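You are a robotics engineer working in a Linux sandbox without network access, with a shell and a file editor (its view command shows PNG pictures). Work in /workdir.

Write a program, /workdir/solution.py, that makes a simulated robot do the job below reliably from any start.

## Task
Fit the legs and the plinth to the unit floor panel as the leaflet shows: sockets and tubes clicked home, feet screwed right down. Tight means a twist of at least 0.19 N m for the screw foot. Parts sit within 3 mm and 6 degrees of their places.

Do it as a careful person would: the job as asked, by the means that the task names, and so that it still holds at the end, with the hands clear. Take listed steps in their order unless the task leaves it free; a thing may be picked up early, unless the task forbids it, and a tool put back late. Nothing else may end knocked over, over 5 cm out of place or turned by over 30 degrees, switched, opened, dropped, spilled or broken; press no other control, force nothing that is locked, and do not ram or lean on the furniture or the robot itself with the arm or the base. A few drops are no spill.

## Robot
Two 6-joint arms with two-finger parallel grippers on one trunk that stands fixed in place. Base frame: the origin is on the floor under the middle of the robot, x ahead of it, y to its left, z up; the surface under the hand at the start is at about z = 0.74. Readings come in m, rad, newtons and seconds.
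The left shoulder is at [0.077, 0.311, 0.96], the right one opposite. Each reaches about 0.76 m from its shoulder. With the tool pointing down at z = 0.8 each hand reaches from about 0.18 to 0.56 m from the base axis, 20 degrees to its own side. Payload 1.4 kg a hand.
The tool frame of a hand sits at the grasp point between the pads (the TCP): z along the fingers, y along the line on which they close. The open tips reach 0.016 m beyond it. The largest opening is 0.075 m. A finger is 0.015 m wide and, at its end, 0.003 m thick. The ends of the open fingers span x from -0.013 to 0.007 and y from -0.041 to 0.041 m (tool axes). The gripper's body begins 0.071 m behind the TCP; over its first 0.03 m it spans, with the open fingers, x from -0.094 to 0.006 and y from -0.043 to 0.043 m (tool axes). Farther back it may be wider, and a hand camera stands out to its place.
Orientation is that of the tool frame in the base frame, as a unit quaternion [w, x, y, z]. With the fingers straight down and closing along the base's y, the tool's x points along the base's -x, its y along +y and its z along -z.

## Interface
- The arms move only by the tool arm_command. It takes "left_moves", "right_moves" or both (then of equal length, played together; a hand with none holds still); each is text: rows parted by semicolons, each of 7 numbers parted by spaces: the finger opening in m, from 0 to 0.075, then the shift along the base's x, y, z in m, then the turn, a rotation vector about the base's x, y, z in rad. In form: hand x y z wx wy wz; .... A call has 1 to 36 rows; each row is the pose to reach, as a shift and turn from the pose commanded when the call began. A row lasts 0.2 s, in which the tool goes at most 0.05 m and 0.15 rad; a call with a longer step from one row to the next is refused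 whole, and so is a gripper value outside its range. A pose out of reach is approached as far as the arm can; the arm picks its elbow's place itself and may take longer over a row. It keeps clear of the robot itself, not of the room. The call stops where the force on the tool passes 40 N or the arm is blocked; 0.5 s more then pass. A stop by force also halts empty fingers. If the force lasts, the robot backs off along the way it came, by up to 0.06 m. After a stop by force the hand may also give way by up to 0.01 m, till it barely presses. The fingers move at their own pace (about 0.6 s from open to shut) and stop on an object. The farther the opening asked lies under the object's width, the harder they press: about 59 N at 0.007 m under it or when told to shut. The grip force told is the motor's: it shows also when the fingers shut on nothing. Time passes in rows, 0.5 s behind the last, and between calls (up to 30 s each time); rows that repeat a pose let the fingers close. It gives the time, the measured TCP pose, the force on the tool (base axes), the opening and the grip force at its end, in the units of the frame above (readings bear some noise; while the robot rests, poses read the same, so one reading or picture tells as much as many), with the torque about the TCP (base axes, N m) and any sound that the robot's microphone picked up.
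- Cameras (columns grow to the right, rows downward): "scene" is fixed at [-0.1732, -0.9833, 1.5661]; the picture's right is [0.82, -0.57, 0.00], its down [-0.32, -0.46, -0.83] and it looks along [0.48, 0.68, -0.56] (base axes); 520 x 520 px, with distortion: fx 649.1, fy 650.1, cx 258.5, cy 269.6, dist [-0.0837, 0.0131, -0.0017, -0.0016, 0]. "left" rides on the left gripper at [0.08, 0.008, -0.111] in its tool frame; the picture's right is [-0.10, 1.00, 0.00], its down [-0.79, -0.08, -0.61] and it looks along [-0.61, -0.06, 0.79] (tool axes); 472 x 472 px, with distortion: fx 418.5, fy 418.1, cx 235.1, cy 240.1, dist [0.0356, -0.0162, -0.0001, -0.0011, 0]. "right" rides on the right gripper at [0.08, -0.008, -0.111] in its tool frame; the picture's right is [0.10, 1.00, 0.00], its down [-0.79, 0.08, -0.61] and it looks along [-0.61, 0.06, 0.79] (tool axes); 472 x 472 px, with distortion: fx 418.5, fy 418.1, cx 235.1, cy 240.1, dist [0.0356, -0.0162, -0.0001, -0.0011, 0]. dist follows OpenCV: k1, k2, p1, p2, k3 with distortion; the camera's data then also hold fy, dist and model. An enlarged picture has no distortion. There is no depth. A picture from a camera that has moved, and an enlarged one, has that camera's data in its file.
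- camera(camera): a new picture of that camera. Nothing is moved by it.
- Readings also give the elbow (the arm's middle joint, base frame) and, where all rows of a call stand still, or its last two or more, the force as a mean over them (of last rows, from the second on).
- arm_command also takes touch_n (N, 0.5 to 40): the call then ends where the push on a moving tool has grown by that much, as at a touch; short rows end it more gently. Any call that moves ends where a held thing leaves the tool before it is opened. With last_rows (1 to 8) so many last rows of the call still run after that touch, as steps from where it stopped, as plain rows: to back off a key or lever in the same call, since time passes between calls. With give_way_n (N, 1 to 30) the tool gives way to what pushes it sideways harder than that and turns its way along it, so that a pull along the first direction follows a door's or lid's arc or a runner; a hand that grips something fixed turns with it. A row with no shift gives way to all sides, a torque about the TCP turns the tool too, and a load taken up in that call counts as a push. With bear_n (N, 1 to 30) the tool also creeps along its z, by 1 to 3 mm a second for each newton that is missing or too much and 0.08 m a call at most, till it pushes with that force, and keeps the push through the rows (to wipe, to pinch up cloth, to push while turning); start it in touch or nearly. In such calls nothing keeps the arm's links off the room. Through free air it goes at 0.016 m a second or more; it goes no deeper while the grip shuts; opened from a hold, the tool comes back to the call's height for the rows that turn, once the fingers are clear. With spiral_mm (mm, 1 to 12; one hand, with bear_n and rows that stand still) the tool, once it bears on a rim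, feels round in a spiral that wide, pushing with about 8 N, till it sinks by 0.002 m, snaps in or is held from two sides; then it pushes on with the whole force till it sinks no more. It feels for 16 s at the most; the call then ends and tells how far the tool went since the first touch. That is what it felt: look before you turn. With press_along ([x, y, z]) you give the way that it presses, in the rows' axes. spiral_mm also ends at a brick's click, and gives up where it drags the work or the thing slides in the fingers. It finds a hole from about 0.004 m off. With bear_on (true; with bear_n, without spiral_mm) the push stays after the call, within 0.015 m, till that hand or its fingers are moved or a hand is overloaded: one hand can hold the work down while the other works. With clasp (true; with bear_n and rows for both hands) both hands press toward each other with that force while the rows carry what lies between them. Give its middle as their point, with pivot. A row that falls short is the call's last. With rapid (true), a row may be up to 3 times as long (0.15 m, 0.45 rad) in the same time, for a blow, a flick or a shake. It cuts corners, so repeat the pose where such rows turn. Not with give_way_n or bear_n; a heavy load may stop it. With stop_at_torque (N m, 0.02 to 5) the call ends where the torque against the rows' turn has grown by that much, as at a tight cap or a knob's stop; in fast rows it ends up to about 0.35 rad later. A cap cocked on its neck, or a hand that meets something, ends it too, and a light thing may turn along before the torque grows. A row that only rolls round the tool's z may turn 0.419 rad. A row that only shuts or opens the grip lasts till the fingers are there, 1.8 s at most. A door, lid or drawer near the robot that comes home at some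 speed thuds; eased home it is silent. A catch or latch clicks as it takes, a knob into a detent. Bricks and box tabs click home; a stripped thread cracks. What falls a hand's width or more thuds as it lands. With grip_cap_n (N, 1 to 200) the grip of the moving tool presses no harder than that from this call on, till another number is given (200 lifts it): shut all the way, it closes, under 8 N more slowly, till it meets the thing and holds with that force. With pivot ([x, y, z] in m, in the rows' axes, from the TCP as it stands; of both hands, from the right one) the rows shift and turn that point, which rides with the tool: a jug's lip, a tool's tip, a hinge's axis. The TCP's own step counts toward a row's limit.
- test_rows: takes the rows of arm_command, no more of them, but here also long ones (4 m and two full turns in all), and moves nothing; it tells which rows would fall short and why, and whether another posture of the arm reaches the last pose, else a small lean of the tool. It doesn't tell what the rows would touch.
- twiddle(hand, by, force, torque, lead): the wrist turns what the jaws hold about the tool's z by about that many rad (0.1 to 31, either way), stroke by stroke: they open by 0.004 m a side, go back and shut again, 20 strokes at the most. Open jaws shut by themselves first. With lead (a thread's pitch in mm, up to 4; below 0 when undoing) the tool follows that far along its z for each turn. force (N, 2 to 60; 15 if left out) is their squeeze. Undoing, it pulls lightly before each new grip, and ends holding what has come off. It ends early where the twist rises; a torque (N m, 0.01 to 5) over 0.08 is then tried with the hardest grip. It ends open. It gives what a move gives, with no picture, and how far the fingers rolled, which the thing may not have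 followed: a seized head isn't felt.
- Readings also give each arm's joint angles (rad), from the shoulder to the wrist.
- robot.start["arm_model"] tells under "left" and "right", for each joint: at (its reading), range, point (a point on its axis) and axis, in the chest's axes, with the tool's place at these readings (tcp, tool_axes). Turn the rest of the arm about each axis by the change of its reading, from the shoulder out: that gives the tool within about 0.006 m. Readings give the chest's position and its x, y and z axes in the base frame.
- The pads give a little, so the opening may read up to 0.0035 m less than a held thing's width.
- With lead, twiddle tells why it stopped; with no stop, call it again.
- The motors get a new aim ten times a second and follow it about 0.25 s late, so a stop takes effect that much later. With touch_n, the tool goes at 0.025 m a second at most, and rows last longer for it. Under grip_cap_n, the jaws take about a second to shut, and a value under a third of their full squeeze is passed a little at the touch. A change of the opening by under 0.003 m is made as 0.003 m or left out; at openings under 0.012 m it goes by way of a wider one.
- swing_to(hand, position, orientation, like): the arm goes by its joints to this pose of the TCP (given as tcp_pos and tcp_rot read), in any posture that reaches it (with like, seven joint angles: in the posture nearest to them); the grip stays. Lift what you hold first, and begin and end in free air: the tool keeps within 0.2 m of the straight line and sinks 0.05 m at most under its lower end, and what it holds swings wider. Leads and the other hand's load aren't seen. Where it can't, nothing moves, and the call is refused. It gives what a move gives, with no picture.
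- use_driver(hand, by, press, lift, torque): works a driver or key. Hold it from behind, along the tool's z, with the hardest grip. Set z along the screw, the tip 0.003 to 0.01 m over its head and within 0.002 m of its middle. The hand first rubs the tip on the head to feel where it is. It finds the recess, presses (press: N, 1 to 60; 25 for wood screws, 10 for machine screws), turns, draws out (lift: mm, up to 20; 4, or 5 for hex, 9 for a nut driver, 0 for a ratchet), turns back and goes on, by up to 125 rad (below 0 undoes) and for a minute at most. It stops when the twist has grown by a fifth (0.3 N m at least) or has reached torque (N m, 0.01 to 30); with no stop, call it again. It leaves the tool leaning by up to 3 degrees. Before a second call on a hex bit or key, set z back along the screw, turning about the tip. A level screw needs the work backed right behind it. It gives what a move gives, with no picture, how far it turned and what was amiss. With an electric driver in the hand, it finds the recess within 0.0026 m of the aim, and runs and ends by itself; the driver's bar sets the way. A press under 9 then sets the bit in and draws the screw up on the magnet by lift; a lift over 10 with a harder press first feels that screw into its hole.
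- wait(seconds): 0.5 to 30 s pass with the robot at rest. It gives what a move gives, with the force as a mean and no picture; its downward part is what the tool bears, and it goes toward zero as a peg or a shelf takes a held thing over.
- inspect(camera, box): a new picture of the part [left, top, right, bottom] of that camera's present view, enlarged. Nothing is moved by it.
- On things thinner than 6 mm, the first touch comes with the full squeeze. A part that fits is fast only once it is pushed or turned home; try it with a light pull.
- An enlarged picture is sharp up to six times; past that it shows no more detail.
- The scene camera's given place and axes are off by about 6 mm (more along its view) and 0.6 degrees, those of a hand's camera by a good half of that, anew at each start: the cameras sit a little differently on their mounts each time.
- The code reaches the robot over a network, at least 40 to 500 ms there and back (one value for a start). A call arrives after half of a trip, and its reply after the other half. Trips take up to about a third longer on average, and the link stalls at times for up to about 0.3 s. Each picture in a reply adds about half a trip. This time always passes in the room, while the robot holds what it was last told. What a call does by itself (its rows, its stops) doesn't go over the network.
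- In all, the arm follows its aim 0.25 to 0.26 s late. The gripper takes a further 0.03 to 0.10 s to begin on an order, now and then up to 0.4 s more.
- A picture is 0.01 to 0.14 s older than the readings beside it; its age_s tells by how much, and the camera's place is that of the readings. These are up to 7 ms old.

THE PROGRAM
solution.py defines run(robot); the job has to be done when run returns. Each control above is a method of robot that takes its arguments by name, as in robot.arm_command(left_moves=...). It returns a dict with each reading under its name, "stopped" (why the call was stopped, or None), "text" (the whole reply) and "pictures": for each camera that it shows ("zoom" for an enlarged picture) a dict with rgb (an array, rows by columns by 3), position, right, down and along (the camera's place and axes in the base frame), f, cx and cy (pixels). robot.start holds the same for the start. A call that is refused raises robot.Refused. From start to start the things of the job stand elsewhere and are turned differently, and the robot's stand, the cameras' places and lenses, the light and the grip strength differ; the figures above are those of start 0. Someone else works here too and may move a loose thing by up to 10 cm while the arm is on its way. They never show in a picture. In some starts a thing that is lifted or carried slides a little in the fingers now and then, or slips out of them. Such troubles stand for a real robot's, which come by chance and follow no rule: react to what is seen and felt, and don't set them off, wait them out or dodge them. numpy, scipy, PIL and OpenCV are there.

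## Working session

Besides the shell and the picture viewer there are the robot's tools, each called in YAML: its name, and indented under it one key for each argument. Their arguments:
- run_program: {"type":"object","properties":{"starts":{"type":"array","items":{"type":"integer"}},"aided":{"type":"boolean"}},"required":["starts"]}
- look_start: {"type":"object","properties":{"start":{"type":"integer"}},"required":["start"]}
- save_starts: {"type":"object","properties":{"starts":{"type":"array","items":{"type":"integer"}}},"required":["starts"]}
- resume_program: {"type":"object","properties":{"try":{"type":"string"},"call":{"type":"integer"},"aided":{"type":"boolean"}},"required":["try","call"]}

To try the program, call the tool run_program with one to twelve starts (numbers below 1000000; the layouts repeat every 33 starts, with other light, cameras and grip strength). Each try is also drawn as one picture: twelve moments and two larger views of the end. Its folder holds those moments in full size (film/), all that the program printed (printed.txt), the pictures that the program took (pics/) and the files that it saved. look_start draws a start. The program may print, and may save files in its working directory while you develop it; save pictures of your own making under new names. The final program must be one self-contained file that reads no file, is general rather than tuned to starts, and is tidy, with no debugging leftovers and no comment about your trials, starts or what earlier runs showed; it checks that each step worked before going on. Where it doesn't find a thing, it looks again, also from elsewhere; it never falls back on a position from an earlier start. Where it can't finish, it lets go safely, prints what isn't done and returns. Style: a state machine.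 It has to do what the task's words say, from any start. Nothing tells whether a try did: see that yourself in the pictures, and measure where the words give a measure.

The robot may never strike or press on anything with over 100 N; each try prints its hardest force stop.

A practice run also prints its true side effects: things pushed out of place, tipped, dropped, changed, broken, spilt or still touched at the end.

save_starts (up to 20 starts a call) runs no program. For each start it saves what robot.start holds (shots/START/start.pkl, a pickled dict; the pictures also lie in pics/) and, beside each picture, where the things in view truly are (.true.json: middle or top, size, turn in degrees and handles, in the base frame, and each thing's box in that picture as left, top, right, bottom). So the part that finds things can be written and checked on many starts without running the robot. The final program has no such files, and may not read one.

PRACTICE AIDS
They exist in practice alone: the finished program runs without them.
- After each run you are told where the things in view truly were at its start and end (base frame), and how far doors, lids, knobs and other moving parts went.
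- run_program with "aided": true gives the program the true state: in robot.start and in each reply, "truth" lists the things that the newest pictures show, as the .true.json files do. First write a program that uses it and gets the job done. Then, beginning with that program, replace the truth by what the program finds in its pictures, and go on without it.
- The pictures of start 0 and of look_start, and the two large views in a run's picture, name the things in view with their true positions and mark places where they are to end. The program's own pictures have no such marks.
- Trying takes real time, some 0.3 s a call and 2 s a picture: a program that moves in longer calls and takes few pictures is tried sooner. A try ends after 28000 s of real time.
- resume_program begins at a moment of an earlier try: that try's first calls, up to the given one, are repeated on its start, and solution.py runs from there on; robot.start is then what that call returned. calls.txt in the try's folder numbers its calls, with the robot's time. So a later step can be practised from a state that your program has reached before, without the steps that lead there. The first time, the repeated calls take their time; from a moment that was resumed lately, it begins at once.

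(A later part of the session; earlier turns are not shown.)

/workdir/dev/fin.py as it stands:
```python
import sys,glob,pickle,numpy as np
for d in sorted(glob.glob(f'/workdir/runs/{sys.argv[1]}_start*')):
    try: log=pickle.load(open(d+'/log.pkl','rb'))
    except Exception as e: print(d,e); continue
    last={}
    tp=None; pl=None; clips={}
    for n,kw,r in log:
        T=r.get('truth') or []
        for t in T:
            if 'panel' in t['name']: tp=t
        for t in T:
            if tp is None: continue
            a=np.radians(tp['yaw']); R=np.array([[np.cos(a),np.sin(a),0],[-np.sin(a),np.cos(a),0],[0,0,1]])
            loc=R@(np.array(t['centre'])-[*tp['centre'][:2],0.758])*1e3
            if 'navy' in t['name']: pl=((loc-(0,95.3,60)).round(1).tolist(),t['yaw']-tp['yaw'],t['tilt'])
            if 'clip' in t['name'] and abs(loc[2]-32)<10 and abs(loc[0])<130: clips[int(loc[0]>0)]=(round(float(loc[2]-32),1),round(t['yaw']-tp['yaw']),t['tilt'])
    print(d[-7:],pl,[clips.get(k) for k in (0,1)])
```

run_program:
  starts: [49,50,51,53,54,55,61,63,64,38,57,44]
  aided: true

```text
start 49: the program ran to its end; ended at 2151 s after 1026 calls; force stops 0; side effects: none; picture: runs/051_start49/film.png
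truly, at the start (base frame, m): unit floor panel middle [0.445, -0.05, 0.749], turned -90.0 degrees; plinth clip middle [0.507, 0.379, 0.748], turned -52.0 degrees; plinth clip middle [0.611, -0.458, 0.748], turned 8.0 degrees; short navy plinth middle [0.636, -0.085, 0.805], turned -106.0 degrees; leg socket middle [0.411, 0.257, 0.768], turned -89.0 degrees; leg tube middle [0.284, 0.196, 0.756], turned 17.0 degrees; screw foot middle [0.499, 0.258, 0.766], turned -89.0 degrees; leg socket middle [0.437, -0.261, 0.768], turned -90.0 degrees; leg tube middle [0.277, -0.18, 0.756], turned 48.0 degrees; screw foot middle [0.682, -0.293, 0.76], turned -147.0 degrees; leg socket middle [0.412, 0.169, 0.768], turned -89.0 degrees; leg tube middle [0.38, 0.347, 0.756], turned 173.0 degrees; screw foot middle [0.662, 0.129, 0.76], turned -164.0 degrees; leg socket middle [0.341, -0.402, 0.758], turned 5.0 degrees; leg tube middle [0.295, -0.298, 0.79], turned -104.0 degrees; screw foot middle [0.46, -0.464, 0.76], turned 107.0 degrees
truly, at the end (base frame, m): unit floor panel middle [0.437, -0.059, 0.749], turned -95.0 degrees; plinth clip middle [0.505, 0.042, 0.79], turned -91.0 degrees; plinth clip middle [0.487, -0.168, 0.79], turned -92.0 degrees; short navy plinth middle [0.531, -0.065, 0.818], turned -95.0 degrees; leg socket middle [0.493, 0.042, 0.764], turned -114.0 degrees; screw foot middle [0.493, 0.042, 0.867], turned -125.0 degrees; leg socket middle [0.353, -0.157, 0.764], turned -71.0 degrees; leg tube middle [0.371, 0.052, 0.813], turned -147.0 degrees; screw foot middle [0.353, -0.157, 0.867], turned -44.0 degrees; leg socket middle [0.371, 0.052, 0.764], turned -117.0 degrees; leg tube middle [0.475, -0.167, 0.813], turned 107.0 degrees; screw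 foot middle [0.371, 0.052, 0.867], turned 174.0 degrees; leg socket middle [0.475, -0.167, 0.764], turned 39.0 degrees; leg tube middle [0.493, 0.042, 0.813], turned 60.0 degrees; screw foot middle [0.475, -0.167, 0.867], turned 135.0 degrees; leg parts holder middle [0.481, -0.305, 0.751], turned -90.0 degrees
take: the foot is not where it was
legs and plinth are fitted

start 50: the program ran to its end; ended at 3245 s after 1514 calls; force stops 0; side effects: none; picture: runs/051_start50/film.png
truly, at the start (base frame, m): unit floor panel middle [0.454, -0.067, 0.749], turned -88.0 degrees; plinth clip middle [0.311, 0.377, 0.748], turned 152.0 degrees; plinth clip middle [0.401, -0.504, 0.748], turned 57.0 degrees; short navy plinth middle [0.619, -0.135, 0.805], turned -90.0 degrees; leg socket middle [0.438, 0.371, 0.758], turned -68.0 degrees; leg tube middle [0.325, 0.161, 0.756], turned -7.0 degrees; screw foot middle [0.617, 0.145, 0.76], turned 122.0 degrees; leg socket middle [0.398, -0.296, 0.768], turned -93.0 degrees; leg tube middle [0.292, -0.154, 0.756], turned -63.0 degrees; screw foot middle [0.573, -0.371, 0.76], turned -76.0 degrees; leg socket middle [0.431, 0.171, 0.768], turned -90.0 degrees; leg tube middle [0.279, 0.23, 0.756], turned 164.0 degrees; screw foot middle [0.558, 0.382, 0.76], turned -67.0 degrees; leg socket middle [0.393, -0.383, 0.768], turned -93.0 degrees; leg tube middle [0.306, -0.326, 0.756], turned -103.0 degrees; screw foot middle [0.54, -0.492, 0.76], turned -32.0 degrees
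truly, at the end (base frame, m): unit floor panel middle [0.446, -0.035, 0.749], turned -82.0 degrees; plinth clip middle [0.49, 0.078, 0.79], turned -78.0 degrees; plinth clip middle [0.52, -0.13, 0.79], turned -77.0 degrees; short navy plinth middle [0.54, -0.02, 0.818], turned -82.0 degrees; leg socket middle [0.387, -0.15, 0.764], turned 132.0 degrees; leg tube middle [0.357, 0.058, 0.813], turned -129.0 degrees; screw foot middle [0.387, -0.15, 0.867], turned 134.0 degrees; leg socket middle [0.508, -0.133, 0.764], turned -75.0 degrees; leg tube middle [0.478, 0.075, 0.813], turned -137.0 degrees; screw foot middle [0.357, 0.058, 0.867], turned -7.0 degrees; leg socket middle [0.478, 0.075, 0.764], turned -97.0 degrees; leg tube middle [0.387, -0.15, 0.813], turned -91.0 degrees; screw foot middle [0.478, 0.075, 0.867], turned -98.0 degrees; leg tube middle [0.508, -0.133, 0.813], turned -156.0 degrees; screw foot middle [0.508, -0.133, 0.867], turned 12.0 degrees; leg parts holder middle [0.44, -0.341, 0.751], turned -93.0 degrees
take: the socket is not where it was
check_plinth: the plinth is not at its seat
check_plinth: the plinth is not at its seat
check_plinth: the plinth is not at its seat with its pins in the eyes
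legs and plinth are fitted

start 51: the program ran to its end; ended at 2555 s after 1314 calls; force stops 0; side effects: none; picture: runs/051_start51/film.png
truly, at the start (base frame, m): unit floor panel middle [0.404, -0.15, 0.749], turned -90.0 degrees; plinth clip middle [0.45, 0.262, 0.748], turned -130.0 degrees; plinth clip middle [0.252, -0.572, 0.748], turned 32.0 degrees; short navy plinth middle [0.587, -0.127, 0.805], turned -81.0 degrees; leg socket middle [0.381, 0.159, 0.768], turned -90.0 degrees; leg tube middle [0.239, 0.016, 0.756], turned 121.0 degrees; screw foot middle [0.61, 0.073, 0.76], turned -163.0 degrees; leg socket middle [0.381, -0.371, 0.768], turned -90.0 degrees; leg tube middle [0.241, -0.289, 0.756], turned 76.0 degrees; screw foot middle [0.605, -0.38, 0.76], turned 100.0 degrees; leg socket middle [0.381, 0.071, 0.768], turned -90.0 degrees; leg tube middle [0.269, 0.136, 0.756], turned 63.0 degrees; screw foot middle [0.469, 0.071, 0.766], turned -90.0 degrees; leg socket middle [0.337, -0.513, 0.759], turned -21.0 degrees; leg tube middle [0.262, -0.412, 0.756], turned -44.0 degrees; screw foot middle [0.566, -0.54, 0.76], turned 58.0 degrees
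truly, at the end (base frame, m): unit floor panel middle [0.404, -0.141, 0.749], turned -89.0 degrees; plinth clip middle [0.466, -0.245, 0.79], turned -88.0 degrees; plinth clip middle [0.461, -0.036, 0.79], turned -89.0 degrees; short navy plinth middle [0.499, -0.139, 0.818], turned -88.0 degrees; leg socket middle [0.327, -0.038, 0.764], turned -120.0 degrees; leg tube middle [0.449, -0.036, 0.813], turned 136.0 degrees; screw foot middle [0.331, -0.248, 0.867], turned -154.0 degrees; leg tube middle [0.331, -0.248, 0.813], turned -42.0 degrees; screw foot middle [0.449, -0.036, 0.867], turned 149.0 degrees; leg socket middle [0.453, -0.246, 0.764], turned -138.0 degrees; leg tube middle [0.327, -0.038, 0.813], turned 158.0 degrees; screw foot middle [0.453, -0.246, 0.867], turned -136.0 degrees; leg socket middle [0.331, -0.248, 0.764], turned 80.0 degrees; leg tube middle [0.453, -0.246, 0.813], turned -20.0 degrees; screw foot middle [0.327, -0.038, 0.867], turned 136.0 degrees; leg parts holder middle [0.425, -0.415, 0.751], turned -90.0 degrees
take: a part slipped out of the left hand
insert: the socket did not go in
take: the tube is not where it was
check_plinth: the plinth is not at its seat
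legs and plinth are fitted

start 53: the program ran to its end; ended at 2191 s after 1024 calls; force stops 0; side effects: none; picture: runs/051_start53/film.png
truly, at the start (base frame, m): unit floor panel middle [0.414, 0.118, 0.749], turned -92.0 degrees; plinth clip middle [0.306, 0.54, 0.748], turned 154.0 degrees; plinth clip middle [0.336, -0.266, 0.748], turned 97.0 degrees; short navy plinth middle [0.618, 0.07, 0.805], turned -94.0 degrees; leg socket middle [0.491, 0.494, 0.758], turned -5.0 degrees; leg tube middle [0.308, 0.315, 0.756], turned -32.0 degrees; screw foot middle [0.604, 0.435, 0.76], turned -159.0 degrees; leg socket middle [0.431, -0.121, 0.768], turned -90.0 degrees; leg tube middle [0.358, -0.075, 0.756], turned 37.0 degrees; screw foot middle [0.62, -0.215, 0.76], turned 158.0 degrees; leg socket middle [0.431, 0.321, 0.768], turned -90.0 degrees; leg tube middle [0.349, 0.398, 0.79], turned -85.0 degrees; screw foot middle [0.28, 0.383, 0.76], turned -81.0 degrees; leg socket middle [0.549, -0.317, 0.758], turned 10.0 degrees; screw foot middle [0.519, -0.209, 0.766], turned -90.0 degrees; leg parts holder middle [0.475, 0.365, 0.751], turned -90.0 degrees
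truly, at the end (base frame, m): unit floor panel middle [0.412, 0.112, 0.749], turned -95.0 degrees; plinth clip middle [0.481, 0.211, 0.79], turned -94.0 degrees; plinth clip middle [0.462, 0.002, 0.79], turned -92.0 degrees; short navy plinth middle [0.507, 0.104, 0.818], turned -96.0 degrees; leg socket middle [0.45, 0.003, 0.764], turned -61.0 degrees; leg tube middle [0.328, 0.014, 0.813], turned 8.0 degrees; screw foot middle [0.347, 0.223, 0.867], turned -178.0 degrees; leg socket middle [0.347, 0.223, 0.764], turned -52.0 degrees; leg tube middle [0.347, 0.223, 0.813], turned 177.0 degrees; screw foot middle [0.328, 0.014, 0.867], turned -163.0 degrees; leg socket middle [0.468, 0.212, 0.764], turned -106.0 degrees; leg tube middle [0.468, 0.212, 0.813], turned -121.0 degrees; screw foot middle [0.468, 0.212, 0.867], turned -107.0 degrees; leg socket middle [0.328, 0.014, 0.764], turned 54.0 degrees; leg tube middle [0.45, 0.003, 0.813], turned -134.0 degrees; screw foot middle [0.45, 0.003, 0.867], turned -64.0 degrees
take: a part slipped out of the left hand
legs and plinth are fitted

start 54: the program ran to its end; ended at 2015 s after 1005 calls; force stops 0; side effects: none; picture: runs/051_start54/film.png
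truly, at the start (base frame, m): unit floor panel middle [0.425, -0.006, 0.749], turned -87.0 degrees; plinth clip middle [0.437, 0.395, 0.748], turned 54.0 degrees; plinth clip middle [0.437, -0.423, 0.748], turned -110.0 degrees; short navy plinth middle [0.658, 0.005, 0.805], turned -78.0 degrees; leg socket middle [0.402, 0.304, 0.768], turned -90.0 degrees; leg tube middle [0.283, 0.185, 0.756], turned 154.0 degrees; screw foot middle [0.599, 0.365, 0.76], turned 136.0 degrees; leg socket middle [0.426, -0.234, 0.768], turned -92.0 degrees; leg tube middle [0.332, -0.202, 0.79], turned -90.0 degrees; screw foot middle [0.656, -0.221, 0.76], turned 56.0 degrees; leg socket middle [0.402, 0.216, 0.768], turned -90.0 degrees; leg tube middle [0.29, 0.287, 0.756], turned -27.0 degrees; screw foot middle [0.618, 0.211, 0.76], turned 11.0 degrees; leg socket middle [0.423, -0.322, 0.768], turned -92.0 degrees; leg tube middle [0.274, -0.301, 0.756], turned 69.0 degrees; screw foot middle [0.27, -0.393, 0.76], turned -83.0 degrees
truly, at the end (base frame, m): unit floor panel middle [0.418, -0.014, 0.749], turned -90.0 degrees; plinth clip middle [0.477, 0.09, 0.79], turned -91.0 degrees; plinth clip middle [0.478, -0.119, 0.79], turned -89.0 degrees; short navy plinth middle [0.513, -0.014, 0.818], turned -89.0 degrees; leg socket middle [0.465, 0.091, 0.764], turned -120.0 degrees; leg tube middle [0.343, -0.119, 0.813], turned 122.0 degrees; screw foot middle [0.465, 0.091, 0.867], turned 95.0 degrees; leg socket middle [0.343, -0.119, 0.764], turned -73.0 degrees; leg tube middle [0.465, 0.091, 0.813], turned -63.0 degrees; screw foot middle [0.343, -0.119, 0.867], turned 80.0 degrees; leg socket middle [0.343, 0.091, 0.764], turned -120.0 degrees; leg tube middle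 [0.343, 0.091, 0.813], turned 41.0 degrees; screw foot middle [0.343, 0.091, 0.867], turned 134.0 degrees; leg socket middle [0.465, -0.119, 0.764], turned -62.0 degrees; leg tube middle [0.465, -0.119, 0.813], turned 169.0 degrees; screw foot middle [0.465, -0.119, 0.867], turned -13.0 degrees
take: something is in the left hand's way
legs and plinth are fitted

start 55: the program ran to its end; ended at 2431 s after 1109 calls; force stops 0; side effects: none; picture: runs/051_start55/film.png
truly, at the start (base frame, m): unit floor panel middle [0.429, -0.043, 0.749], turned -92.0 degrees; plinth clip middle [0.334, 0.369, 0.748], turned 48.0 degrees; plinth clip middle [0.41, -0.49, 0.748], turned -138.0 degrees; short navy plinth middle [0.662, -0.029, 0.805], turned -82.0 degrees; leg socket middle [0.467, 0.255, 0.768], turned -84.0 degrees; leg tube middle [0.274, 0.208, 0.756], turned 109.0 degrees; screw foot middle [0.555, 0.264, 0.766], turned -84.0 degrees; leg socket middle [0.431, -0.271, 0.768], turned -90.0 degrees; leg tube middle [0.35, -0.235, 0.756], turned -159.0 degrees; screw foot middle [0.54, -0.442, 0.76], turned 46.0 degrees; leg socket middle [0.477, 0.167, 0.768], turned -84.0 degrees; leg tube middle [0.374, 0.248, 0.756], turned 112.0 degrees; screw foot middle [0.426, 0.387, 0.76], turned -17.0 degrees; leg socket middle [0.377, -0.382, 0.759], turned 89.0 degrees; leg tube middle [0.279, -0.305, 0.756], turned -124.0 degrees; screw foot middle [0.683, -0.322, 0.76], turned 131.0 degrees
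truly, at the end (base frame, m): unit floor panel middle [0.429, -0.045, 0.749], turned -94.0 degrees; plinth clip middle [0.48, -0.154, 0.79], turned -95.0 degrees; plinth clip middle [0.497, 0.054, 0.79], turned -95.0 degrees; short navy plinth middle [0.524, -0.054, 0.818], turned -95.0 degrees; leg socket middle [0.484, 0.056, 0.764], turned -117.0 degrees; leg tube middle [0.484, 0.056, 0.813], turned 149.0 degrees; screw foot middle [0.362, 0.065, 0.867], turned -113.0 degrees; leg socket middle [0.468, -0.154, 0.764], turned -69.0 degrees; leg tube middle [0.346, -0.145, 0.813], turned 162.0 degrees; screw foot middle [0.468, -0.154, 0.867], turned 68.0 degrees; leg socket middle [0.362, 0.065, 0.764], turned -104.0 degrees; leg tube middle [0.362, 0.065, 0.813], turned 151.0 degrees; screw foot middle [0.484, 0.056, 0.867], turned -56.0 degrees; leg socket middle [0.346, -0.145, 0.764], turned 115.0 degrees; leg tube middle [0.468, -0.154, 0.813], turned -166.0 degrees; screw foot middle [0.346, -0.145, 0.867], turned -173.0 degrees
take: a part slipped out of the right hand
legs and plinth are fitted

start 61: the program ran to its end; ended at 2631 s after 1287 calls; force stops 0; side effects: none; picture: runs/051_start61/film.png
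truly, at the start (base frame, m): unit floor panel middle [0.424, -0.107, 0.749], turned -96.0 degrees; plinth clip middle [0.397, 0.354, 0.748], turned -77.0 degrees; plinth clip middle [0.381, -0.541, 0.748], turned 73.0 degrees; short navy plinth middle [0.628, -0.083, 0.805], turned -102.0 degrees; leg socket middle [0.411, 0.264, 0.759], turned -30.0 degrees; leg tube middle [0.276, 0.127, 0.756], turned 68.0 degrees; screw foot middle [0.558, 0.32, 0.76], turned -129.0 degrees; leg socket middle [0.431, -0.321, 0.768], turned -90.0 degrees; leg tube middle [0.298, -0.373, 0.756], turned -71.0 degrees; screw foot middle [0.634, -0.342, 0.76], turned 39.0 degrees; leg socket middle [0.431, 0.121, 0.768], turned -90.0 degrees; leg tube middle [0.341, 0.167, 0.756], turned -83.0 degrees; screw foot middle [0.613, 0.14, 0.76], turned 15.0 degrees; leg socket middle [0.367, -0.405, 0.759], turned 169.0 degrees; leg tube middle [0.269, -0.425, 0.756], turned 95.0 degrees; screw foot middle [0.525, -0.498, 0.76], turned 174.0 degrees
truly, at the end (base frame, m): unit floor panel middle [0.42, -0.083, 0.749], turned -97.0 degrees; plinth clip middle [0.491, 0.014, 0.79], turned -100.0 degrees; plinth clip middle [0.466, -0.195, 0.79], turned -100.0 degrees; short navy plinth middle [0.514, -0.096, 0.818], turned -97.0 degrees; leg socket middle [0.333, -0.178, 0.764], turned -174.0 degrees; screw foot middle [0.358, 0.03, 0.867], turned -165.0 degrees; leg tube middle [0.358, 0.03, 0.813], turned -153.0 degrees; screw foot middle [0.454, -0.193, 0.867], turned 57.0 degrees; leg socket middle [0.358, 0.03, 0.764], turned -117.0 degrees; leg tube middle [0.454, -0.193, 0.813], turned 113.0 degrees; screw foot middle [0.333, -0.178, 0.867], turned -22.0 degrees; leg socket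 middle [0.454, -0.193, 0.764], turned -116.0 degrees; leg tube middle [0.479, 0.016, 0.813], turned -148.0 degrees; leg parts holder middle [0.475, -0.365, 0.751], turned -90.0 degrees; leg parts holder middle [0.475, 0.165, 0.751], turned -90.0 degrees
insert: the socket did not go home
check_plinth: the plinth is not at its seat
check_plinth: the plinth is not at its seat
legs and plinth are fitted

start 63: the program ran to its end; ended at 1867 s after 885 calls; force stops 0; side effects: none; picture: runs/051_start63/film.png
truly, at the start (base frame, m): unit floor panel middle [0.397, -0.162, 0.749], turned -93.0 degrees; plinth clip middle [0.307, 0.204, 0.748], turned 1.0 degrees; plinth clip middle [0.39, -0.589, 0.748], turned -169.0 degrees; short navy plinth middle [0.573, -0.119, 0.805], turned -83.0 degrees; leg socket middle [0.413, 0.291, 0.758], turned 51.0 degrees; leg tube middle [0.275, 0.05, 0.756], turned -16.0 degrees; screw foot middle [0.537, 0.202, 0.76], turned 109.0 degrees; leg socket middle [0.381, -0.371, 0.768], turned -90.0 degrees; leg tube middle [0.28, -0.382, 0.79], turned -96.0 degrees; screw foot middle [0.604, -0.348, 0.76], turned -124.0 degrees; leg socket middle [0.381, 0.071, 0.768], turned -90.0 degrees; leg tube middle [0.222, 0.198, 0.756], turned 115.0 degrees; screw foot middle [0.598, 0.103, 0.76], turned 47.0 degrees; leg socket middle [0.381, -0.459, 0.768], turned -90.0 degrees; leg tube middle [0.268, -0.503, 0.756], turned -61.0 degrees; screw foot middle [0.534, -0.512, 0.76], turned 78.0 degrees
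truly, at the end (base frame, m): unit floor panel middle [0.398, -0.166, 0.749], turned -94.0 degrees; plinth clip middle [0.45, -0.275, 0.79], turned -95.0 degrees; short navy plinth middle [0.492, -0.173, 0.818], turned -94.0 degrees; leg socket middle [0.33, -0.056, 0.764], turned -2.0 degrees; leg tube middle [0.33, -0.056, 0.813], turned 133.0 degrees; screw foot middle [0.316, -0.266, 0.867], turned 94.0 degrees; screw foot middle [0.438, -0.274, 0.867], turned -119.0 degrees; leg socket middle [0.316, -0.266, 0.764], turned -134.0 degrees; leg tube middle [0.316, -0.266, 0.813], turned 160.0 degrees; screw foot middle [0.33, -0.056, 0.867], turned 14.0 degrees; leg socket middle [0.438, -0.274, 0.764], turned -58.0 degrees; leg tube middle [0.438, -0.274, 0.813], turned -55.0 degrees; screw foot middle [0.452, -0.064, 0.867], turned 133.0 degrees; leg parts holder middle [0.425, -0.415, 0.751], turned -90.0 degrees; leg parts holder middle [0.425, 0.115, 0.751], turned -90.0 degrees
take: the tube is not where it was
legs and plinth are fitted

start 64: the program ran to its end; ended at 4630 s after 2264 calls; force stops 0; side effects: none; picture: runs/051_start64/film.png
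truly, at the start (base frame, m): unit floor panel middle [0.549, -0.106, 0.749], turned -90.0 degrees; plinth clip middle [0.389, 0.01, 0.748], turned 164.0 degrees; plinth clip middle [0.408, -0.586, 0.748], turned -81.0 degrees; short navy plinth middle [0.738, -0.044, 0.805], turned -84.0 degrees; leg socket middle [0.555, 0.328, 0.758], turned 135.0 degrees; leg tube middle [0.376, 0.139, 0.756], turned 84.0 degrees; screw foot middle [0.422, 0.331, 0.76], turned 54.0 degrees; leg socket middle [0.524, -0.313, 0.768], turned -97.0 degrees; leg tube middle [0.379, -0.302, 0.756], turned -14.0 degrees; screw foot middle [0.75, -0.411, 0.76], turned -62.0 degrees; leg socket middle [0.484, 0.101, 0.759], turned -59.0 degrees; leg tube middle [0.395, 0.199, 0.79], turned -76.0 degrees; screw foot middle [0.698, 0.209, 0.76], turned -162.0 degrees; leg socket middle [0.513, -0.4, 0.768], turned -97.0 degrees; leg tube middle [0.389, -0.436, 0.756], turned -82.0 degrees; screw foot middle [0.372, -0.198, 0.76], turned 154.0 degrees
truly, at the end (base frame, m): unit floor panel middle [0.55, -0.103, 0.749], turned -92.0 degrees; plinth clip middle [0.605, 0.011, 0.79], turned -22.0 degrees; plinth clip middle [0.605, -0.21, 0.79], turned -96.0 degrees; short navy plinth middle [0.738, -0.044, 0.805], turned -84.0 degrees; leg socket middle [0.479, 0.004, 0.764], turned 102.0 degrees; leg tube middle [0.594, -0.21, 0.813], turned -161.0 degrees; screw foot middle [0.594, -0.21, 0.867], turned -14.0 degrees; leg socket middle [0.594, -0.21, 0.764], turned -96.0 degrees; leg tube middle [0.479, 0.004, 0.813], turned 154.0 degrees; screw foot middle [0.755, -0.402, 0.76], turned -62.0 degrees; leg socket middle [0.472, -0.206, 0.764], turned -42.0 degrees; leg tube middle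 [0.6, 0.0, 0.813], turned -110.0 degrees; screw foot middle [0.479, 0.004, 0.867], turned -146.0 degrees; leg socket middle [0.6, 0.0, 0.764], turned -49.0 degrees; leg tube middle [0.472, -0.206, 0.813], turned -174.0 degrees; screw foot middle [0.6, 0.0, 0.867], turned 161.0 degrees
calibrate: the panel was seen too seldom
calibrate: the panel was seen too seldom
calibrate: the panel was seen too seldom
choose: no clip is in sight
choose: no clip is in sight
choose: no clip is in sight
choose: no clip is in sight
choose: no clip is in sight
take: something is in the right hand's way
take: a part slipped out of the right hand
screw: the foot does not screw down
screw: the foot does not screw down
screw: the foot does not screw down
screw: the foot does not screw down
screw: the foot does not screw down
screw: the foot does not screw down
screw: the foot does not screw down
not done: foot 3, foot 4, plinth 1

start 38: the program ran to its end; ended at 2038 s after 1037 calls; force stops 0; side effects: none; picture: runs/051_start38/film.png
truly, at the start (base frame, m): unit floor panel middle [0.403, -0.154, 0.749], turned -90.0 degrees; plinth clip middle [0.248, 0.172, 0.748], turned -165.0 degrees; plinth clip middle [0.343, -0.542, 0.748], turned 44.0 degrees; short navy plinth middle [0.584, -0.165, 0.805], turned -86.0 degrees; leg socket middle [0.411, 0.224, 0.758], turned -121.0 degrees; leg tube middle [0.27, 0.068, 0.756], turned -68.0 degrees; screw foot middle [0.581, 0.039, 0.76], turned -72.0 degrees; leg socket middle [0.374, -0.365, 0.768], turned -90.0 degrees; leg tube middle [0.241, -0.264, 0.756], turned -98.0 degrees; screw foot middle [0.57, -0.506, 0.76], turned -25.0 degrees; leg socket middle [0.384, 0.06, 0.768], turned -90.0 degrees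; leg tube middle [0.311, 0.137, 0.756], turned -86.0 degrees; screw foot middle [0.472, 0.061, 0.766], turned -90.0 degrees; leg socket middle [0.373, -0.453, 0.768], turned -90.0 degrees; leg tube middle [0.252, -0.425, 0.79], turned -104.0 degrees; screw foot middle [0.583, -0.401, 0.76], turned -103.0 degrees
truly, at the end (base frame, m): unit floor panel middle [0.395, -0.165, 0.749], turned -99.0 degrees; plinth clip middle [0.438, -0.278, 0.79], turned -101.0 degrees; plinth clip middle [0.469, -0.071, 0.79], turned -99.0 degrees; short navy plinth middle [0.489, -0.18, 0.818], turned -99.0 degrees; leg socket middle [0.337, -0.05, 0.764], turned -170.0 degrees; leg tube middle [0.305, -0.258, 0.813], turned 175.0 degrees; screw foot middle [0.305, -0.258, 0.867], turned -68.0 degrees; leg socket middle [0.458, -0.069, 0.764], turned -55.0 degrees; leg tube middle [0.337, -0.05, 0.813], turned 37.0 degrees; screw foot middle [0.426, -0.276, 0.867], turned -10.0 degrees; leg socket middle [0.305, -0.258, 0.764], turned -129.0 degrees; leg tube middle [0.426, -0.276, 0.813], turned 97.0 degrees; screw foot middle [0.337, -0.05, 0.867], turned -134.0 degrees; leg socket middle [0.426, -0.276, 0.764], turned -65.0 degrees; leg tube middle [0.458, -0.069, 0.813], turned -88.0 degrees; screw foot middle [0.458, -0.069, 0.867], turned -62.0 degrees
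insert: no free way for the left arm
legs and plinth are fitted

start 57: the program ran to its end; ended at 3001 s after 1342 calls; force stops 0; side effects: none; picture: runs/051_start57/film.png
truly, at the start (base frame, m): unit floor panel middle [0.395, 0.05, 0.749], turned -90.0 degrees; plinth clip middle [0.332, -0.356, 0.748], turned 90.0 degrees; short navy plinth middle [0.652, 0.123, 0.8], turned -90.0 degrees; leg tube middle [0.22, 0.173, 0.756], turned 143.0 degrees; screw foot middle [0.53, 0.432, 0.76], turned 144.0 degrees; leg socket middle [0.381, -0.171, 0.768], turned -90.0 degrees; leg tube middle [0.252, -0.112, 0.756], turned -75.0 degrees; screw foot middle [0.503, -0.354, 0.76], turned -94.0 degrees; leg socket middle [0.381, 0.271, 0.768], turned -90.0 degrees; leg tube middle [0.275, 0.294, 0.756], turned 150.0 degrees; screw foot middle [0.591, 0.2, 0.76], turned 93.0 degrees; leg socket middle [0.381, -0.259, 0.768], turned -90.0 degrees; leg tube middle [0.252, -0.242, 0.756], turned 152.0 degrees; screw foot middle [0.604, -0.072, 0.76], turned -94.0 degrees; leg parts holder middle [0.425, -0.215, 0.751], turned -90.0 degrees; leg parts holder middle [0.425, 0.315, 0.751], turned -90.0 degrees
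truly, at the end (base frame, m): unit floor panel middle [0.395, 0.052, 0.749], turned -90.0 degrees; plinth clip middle [0.456, 0.157, 0.79], turned -90.0 degrees; plinth clip middle [0.453, -0.054, 0.79], turned -93.0 degrees; short navy plinth middle [0.49, 0.051, 0.818], turned -91.0 degrees; leg socket middle [0.321, 0.158, 0.764], turned -87.0 degrees; leg tube middle [0.319, -0.052, 0.813], turned 146.0 degrees; screw foot middle [0.443, 0.157, 0.867], turned 111.0 degrees; leg socket middle [0.319, -0.052, 0.764], turned -65.0 degrees; leg tube middle [0.321, 0.158, 0.813], turned 20.0 degrees; screw foot middle [0.441, -0.053, 0.867], turned -54.0 degrees; leg socket middle [0.443, 0.157, 0.764], turned -101.0 degrees; leg tube middle [0.441, -0.053, 0.813], turned 96.0 degrees; screw foot middle [0.321, 0.158, 0.867], turned -118.0 degrees; leg socket middle [0.441, -0.053, 0.764], turned -71.0 degrees; leg tube middle [0.443, 0.157, 0.813], turned -119.0 degrees; screw foot middle [0.319, -0.052, 0.867], turned -90.0 degrees
insert: the panel is not where it was
take: the tube is not where it was
take: something is in the right hand's way
take: the tube is not where it was
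take: something is in the left hand's way
nudge_plinth: the plinth is not at its seat
legs and plinth are fitted

start 44: the program ran to its end; ended at 2634 s after 1168 calls; force stops 0; side effects: none; picture: runs/051_start44/film.png
truly, at the start (base frame, m): unit floor panel middle [0.407, -0.161, 0.749], turned -91.0 degrees; plinth clip middle [0.331, 0.275, 0.748], turned -173.0 degrees; plinth clip middle [0.261, -0.587, 0.748], turned 156.0 degrees; short navy plinth middle [0.646, -0.17, 0.805], turned -90.0 degrees; leg socket middle [0.457, 0.29, 0.758], turned -60.0 degrees; leg tube middle [0.291, 0.067, 0.79], turned -104.0 degrees; screw foot middle [0.361, 0.151, 0.76], turned -46.0 degrees; leg socket middle [0.431, -0.371, 0.768], turned -90.0 degrees; leg tube middle [0.352, -0.397, 0.79], turned -96.0 degrees; screw foot middle [0.588, -0.357, 0.76], turned 19.0 degrees; leg socket middle [0.431, 0.071, 0.768], turned -90.0 degrees; leg tube middle [0.297, 0.169, 0.756], turned 140.0 degrees; screw foot middle [0.623, 0.068, 0.76], turned 124.0 degrees; leg socket middle [0.352, -0.589, 0.758], turned 156.0 degrees; leg tube middle [0.289, -0.418, 0.756], turned -66.0 degrees; screw foot middle [0.663, -0.513, 0.76], turned -165.0 degrees
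truly, at the end (base frame, m): unit floor panel middle [0.407, -0.164, 0.749], turned -92.0 degrees; plinth clip middle [0.463, -0.272, 0.79], turned -92.0 degrees; plinth clip middle [0.471, -0.061, 0.79], turned -91.0 degrees; short navy plinth middle [0.502, -0.168, 0.818], turned -92.0 degrees; leg socket middle [0.337, -0.056, 0.764], turned -113.0 degrees; leg tube middle [0.45, -0.271, 0.813], turned -162.0 degrees; screw foot middle [0.45, -0.271, 0.867], turned -98.0 degrees; leg tube middle [0.459, -0.061, 0.813], turned -49.0 degrees; screw foot middle [0.328, -0.266, 0.867], turned 73.0 degrees; leg socket middle [0.328, -0.266, 0.764], turned -122.0 degrees; leg tube middle [0.328, -0.266, 0.813], turned -28.0 degrees; screw foot middle [0.459, -0.061, 0.867], turned 106.0 degrees; leg socket middle [0.45, -0.271, 0.764], turned -151.0 degrees; leg tube middle [0.337, -0.056, 0.813], turned 173.0 degrees; screw foot middle [0.337, -0.056, 0.867], turned -103.0 degrees; leg parts holder middle [0.475, -0.415, 0.751], turned -90.0 degrees
take: something is in the right hand's way
legs and plinth are fitted
```

```bash
cd /workdir; ls; ls src dev; wc -c src/*; python3 dev/fin.py 051
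```

```text
__pycache__
cache
dev
pics
runs
shots
solution.py
src
src_031
src_033
src_035
src_038
src_039
src_043
src_046
src_049
src_051
start0
dev:
base.py
build.sh
cal0.py
cal1.py
cal2.py
cal_0.pkl
cal_17.pkl
cal_6.pkl
cl.py
e1.py
e2.py
e3.py
e4.py
e5.py
e6.py
ed.py
feas.py
ff.py
ff2.py
fin.py
fr1.py
harness.py
j1.py
j2.py
j3.py
jl.py
kin.py
kin0.py
layouts.py
lg.py
lib.py
mont.py
p.py
pk.py
pk2.py
pl.sh
q.py
r1.py
r2.py
r3.py
r4.py
r5.py
reach.py
rp.py
s.sh
see.py
shape.py
st.py
sv.py
t1.py
t2.py
t3.py
t4.py
t5.py
tone.py
tone2.py
tr.sh
x1.py
x10.py
x2.py
x20.py
x21.py
x22.py
x3.py
x30.py
x4.py
x40.py
x41.py
x42.py
x43.py
x5.py
x6.py
x7.py
x8.py
x9.py

src:
00_head.py
10_geometry.py
20_arm.py
30_things.py
40_vision.py
45_finding.py
50_planner.py
55_grips.py
60_rig.py
65_calibration.py
70_handling.py
72_fitting.py
75_screwing.py
80_plinth.py
90_job.py
   575 src/00_head.py
  2610 src/10_geometry.py
  9441 src/20_arm.py
  5122 src/30_things.py
 17198 src/40_vision.py
 10751 src/45_finding.py
  7578 src/50_planner.py
  9754 src/55_grips.py
 10731 src/60_rig.py
  4489 src/65_calibration.py
  6495 src/70_handling.py
 11151 src/72_fitting.py
  4947 src/75_screwing.py
 29089 src/80_plinth.py
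 10502 src/90_job.py
140433 total
start38 ([0.1, -0.1, -0.0], 0.0, 0) [(0.0, 0, 0), (0.0, -2, 0)]
start44 ([0.7, -0.2, -0.0], 0.0, 0) [(0.0, 1, 0), (0.0, 0, 0)]
start49 ([-2.2, -1.1, -0.0], 0.0, 0) [(0.0, 4, 0), (0.0, 3, 0)]
start50 ([-1.8, -0.1, -0.0], 0.0, 0) [(0.0, 4, 0), (0.0, 5, 0)]
start51 ([-0.3, -0.3, -0.0], 1.0, 0) [(0.0, 0, 0), (0.0, 1, 0)]
start53 ([-0.3, 0.0, -0.0], -1.0, 0) [(0.0, 1, 0), (0.0, 3, 0)]
start54 ([0.0, -0.3, -0.0], 1.0, 0) [(0.0, -1, 0), (0.0, 1, 0)]
start55 ([2.4, 0.1, -0.0], -1.0, 0) [(0.0, -1, 0), (0.0, -1, 0)]
start57 ([1.0, -0.3, -0.0], -1.0, 0) [(0.0, 0, 0), (0.0, -3, 0)]
start61 ([1.4, -0.4, -0.0], 0.0, 0) [(0.0, -3, 0), (0.0, -3, 0)]
start63 ([0.4, -1.0, -0.0], 0.0, 0) [(0.0, -2, 0), (0.0, -1, 0)]
start64 ([-65.5, 90.5, -13.0], 8.0, 0) [(0.0, 70, 0), (0.0, -4, 0)]
```

```bash
cd /workdir; ls runs/051* | head -30; ls runs | tail -15; cat dev/s.sh dev/tr.sh dev/build.sh; cat dev/harness.py
```

```text
runs/051_start38:
calls.txt
ck_0075_survey.pkl
ck_0116_choose.pkl
ck_0141_choose.pkl
ck_0164_choose.pkl
ck_0190_choose.pkl
ck_0221_choose.pkl
ck_0247_choose.pkl
ck_0263_choose.pkl
ck_0300_choose.pkl
ck_0303_choose.pkl
ck_0320_choose.pkl
ck_0345_choose.pkl
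ck_0363_choose.pkl
ck_0389_choose.pkl
ck_0409_recover.pkl
ck_0432_choose.pkl
ck_0456_choose.pkl
ck_0477_choose.pkl
ck_0542_choose.pkl
ck_0565_choose.pkl
ck_0620_choose.pkl
ck_0645_choose.pkl
ck_0700_choose.pkl
ck_0725_choose.pkl
ck_0747_choose.pkl
ck_0799_choose.pkl
ck_0836_choose.pkl
ck_0871_hang_plinth.pkl
049_start47
049_start57
050_start57
051_start38
051_start44
051_start49
051_start50
051_start51
051_start53
051_start54
051_start55
051_start57
051_start61
051_start63
051_start64
#!/bin/bash
# s.sh run_start from to [grep -v pattern]
awk -v a=$2 -v b=$3 '{n=substr($1,2)+0} n>=a&&n<=b' /workdir/runs/$1/trace.txt | grep -Ev "${4:-XXXX}" | cut -c1-${W:-125}
#!/bin/bash
# tr.sh [run folder prefix] [grep pattern]: print traces
cd /workdir/runs; p=${1:-$(ls | tail -1 | cut -c1-3)}
for d in ${p}*; do echo "== $d"; grep -E "${2:-.}" $d/trace.txt | cut -c1-${W:-170}; done
#!/bin/bash
# usage: build.sh final | build.sh [experiment.py ...]   (env CK=checkpoint, STOP=python expr)
cd /workdir
if [ "$1" = final ]; then python3 - <<'P'
import glob
t='\n\n'.join(open(f).read() for f in sorted(glob.glob('src/*.py')))
open('solution.py','w').write(''.join(l for l in t.splitlines(True) if not l.rstrip().endswith('# dev')))
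P
else (for f in src/*.py; do cat $f; echo; done; cat dev/harness.py; echo "CK='$CK'; STOP='''${STOP:-False}'''; KEEP=${KEEP:-True}"; for f in "$@"; do cat dev/$f; done) > solution.py; fi
python3 -m py_compile solution.py

# ================================================================ DEV HARNESS
import pickle, time, os, sys, traceback
np.set_printoptions(precision=4, suppress=True, linewidth=170)
class Spy:
    def __init__(s, robot):
        s.r = robot; s.start = robot.start; s.Refused = robot.Refused; s.log = []; s.truth = robot.start.get('truth'); s.clock = robot.start.get('clock', 0); s.n0 = 0; s.pics = 0
    def __getattr__(s, name):
        if name.startswith('__'): raise AttributeError(name)
        def call(**kw):
            r = getattr(s.r, name)(**kw)
            d = {k: v for k, v in r.items() if k != 'pictures'}
            s.log.append((name, kw, d)); s.clock = r.get('clock', s.clock); s.reply = r
            if r.get('truth'): s.truth = r['truth']
            if r.get('stopped') or 'out of reach' in r['text'] or 'heard' in r['text']:
                say('  !', name, r.get('stopped'), '|', ' '.join(l for l in r['text'].split('\n') if not l.startswith(('left_', 'right_', 'chest', 'clock', 'left joints', 'right joints')))[:300])
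            return r
        return call
    @property
    def n(s): return s.n0 + len(s.log)
SPY = None
def say(*a):
    if SPY is None: return print(*a)
    line = f'[{SPY.n} {SPY.clock:.0f}s] ' + ' '.join(f'{x:.4f}' if isinstance(x, (float, np.floating)) else str(x) for x in a)
    with open('trace.txt', 'a') as f: f.write(line + '\n')
class Pk(pickle.Pickler):
    def persistent_id(s, o):
        if isinstance(o, Spy): return ('spy',)
        if isinstance(o, np.ndarray) and o.dtype == np.uint8 and o.size > 1e5:
            import hashlib; h = hashlib.md5(o.tobytes()).hexdigest(); f = f'/workdir/cache/{h}.png'
            if not os.path.exists(f): cv2.imwrite(f, o)
            return ('im', f)
        if isinstance(o, type) and o.__name__ in globals() and globals()[o.__name__] is o: return ('g', o.__name__)
        if isinstance(o, Kind):
            for k, v in globals().items():
                if v is o: return ('g', k)
class Un(pickle.Unpickler):
    def persistent_load(s, p): return SPY if p[0] == 'spy' else cv2.imread(p[1], -1) if p[0] == 'im' else globals().get(p[1], Drum)
def dump(o, name):
    with open(name, 'wb') as f: Pk(f).dump(o)
def undump(name):
    with open(name, 'rb') as f: return Un(f).load()
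def dev_run(robot, body):
    global SPY
    SPY = Spy(robot); t = time.process_time()
    try: body(SPY)
    except Exception: say(traceback.format_exc()); print(traceback.format_exc()[-600:])
    finally:
        pickle.dump(SPY.log, open('log.pkl', 'wb')); say('cpu', time.process_time() - t)
def true_things(truth, name): return [t for t in truth if name in t['name']]
HOLDER_ = HOLDER
def things_from_truth(truth, panel):
    tp = true_things(truth, 'panel')[0]
    M = panel @ inverse(shift(*tp['centre'][:2], 0.758) @ spin('z', tp['yaw'] * DEG)); out = []
    for t in truth:
        kind = {'leg socket': SOCKET, 'leg tube': TUBE, 'screw foot': FOOT, 'plinth clip': CLIP, 'short navy plinth': PLINTH, 'leg parts holder': HOLDER_}.get(t['name'])
        if kind is None: continue
        T = M @ shift(*t['centre']) @ spin('z', t['yaw'] * DEG) @ spin('y', t['tilt'] * DEG) @ shift(*-kind.middle)
        out.append(Thing(kind, T))
    return out

KEEP = False
def keep(name, view, things):
    if SPY is not None and KEEP: dump((view, things), f'v_{SPY.n:04d}_{name}.pkl')
def verdict(rig, arm, part):
    if not SPY.truth: return
    rig.look(arm); tp = true_things(SPY.truth, 'panel')
    if tp: SPY.tp = tp[0]
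    tp = getattr(SPY, 'tp', None)
    if tp is None: return
    P = shift(*tp['centre'][:2], 0.758) @ spin('z', tp['yaw'] * DEG); want = place(inverse(rig.panel.pose), part.middle[None])[0]
    c = [(norm(place(inverse(P), np.array([t['centre']]))[0] - want), t) for t in SPY.truth if part.kind.name in t['name']]
    if c:
        t = min(c, key=lambda a: a[0])[1]; say('  TRUE', t['name'], ((place(inverse(P), np.array([t['centre']]))[0] - want) * 1e3).round(1), 'yaw', round(t['yaw'] - tp['yaw']), 'tilt', t['tilt'], 'panel', tp['centre'][:2], tp['yaw'])
def truly(carry, label):
    if not SPY.truth: return
    seen = []
    for arm in carry.rig.arms:
        carry.rig.look(arm); seen += SPY.truth
    tp = (true_things(seen, 'panel') or [SPY.tp])[0]; P = inverse(shift(*tp['centre'][:2], 0.758) @ spin('z', tp['yaw'] * DEG))
    at = lambda t: place(P, np.array([t['centre']]))[0] * 1e3
    out = {('clip', int(at(t)[0] > 0)) if 'clip' in t['name'] else ('a', 0): t for t in true_things(seen, 'plinth') if 'stand' not in t['name']}
    say('  TRULY', label, *[f"| clip{k[1]} z{at(t)[2]-32:.0f} yaw {t['yaw']-tp['yaw']:.0f} tilt {t['tilt']}" if k[0] == 'clip' else f"{(at(t)-(0,95.3,60)).round(1)} tilt {t['tilt']}" for k, t in sorted(out.items(), key=lambda a: a[0])])
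def describe(c):
    sk = lambda g: f"{np.degrees(np.arcsin(abs(g[0,1]))):.0f}"
    return ' | '.join(f"{a.name} x{g[0][0,3]:.2f} h{g[0][2,3]:.3f} t{lean_of(g[0]@spin('x',np.pi))/DEG:.0f} m{sk(g[0])}>{sk(g[-1])} blind{blindness(a,g[-1]):.1f}" for a, (_, g, _) in c.holds.items()) + f' cost {c.cost:.1f} z{c.way[0,2,3]:.2f} {"final" if c.final else "rest"}'
def job_body(robot):
    if CK:
        mine = os.path.basename(os.getcwd()).split('_')[1]
        job, robot.n0 = undump('/workdir/runs/' + [c for c in CK.split() if mine + '/' in c][0])
        job.setbacks = dict.fromkeys(STEPS, 0); job.plans = dict.fromkeys(STEPS, 0); job.nudges = 0
    else: job = Job(robot)
    job_loop(job, robot)
def job_loop(job, robot):
    while job.state != 'done':
        if job.state in ('choose', 'survey', 'recover', 'hang_plinth', 'check_plinth'): dump((job, robot.n), f'ck_{robot.n:04d}_{job.state}.pkl')
        if eval(STOP): break
        job.advance()
def run(robot): dev_run(robot, job_body)
```

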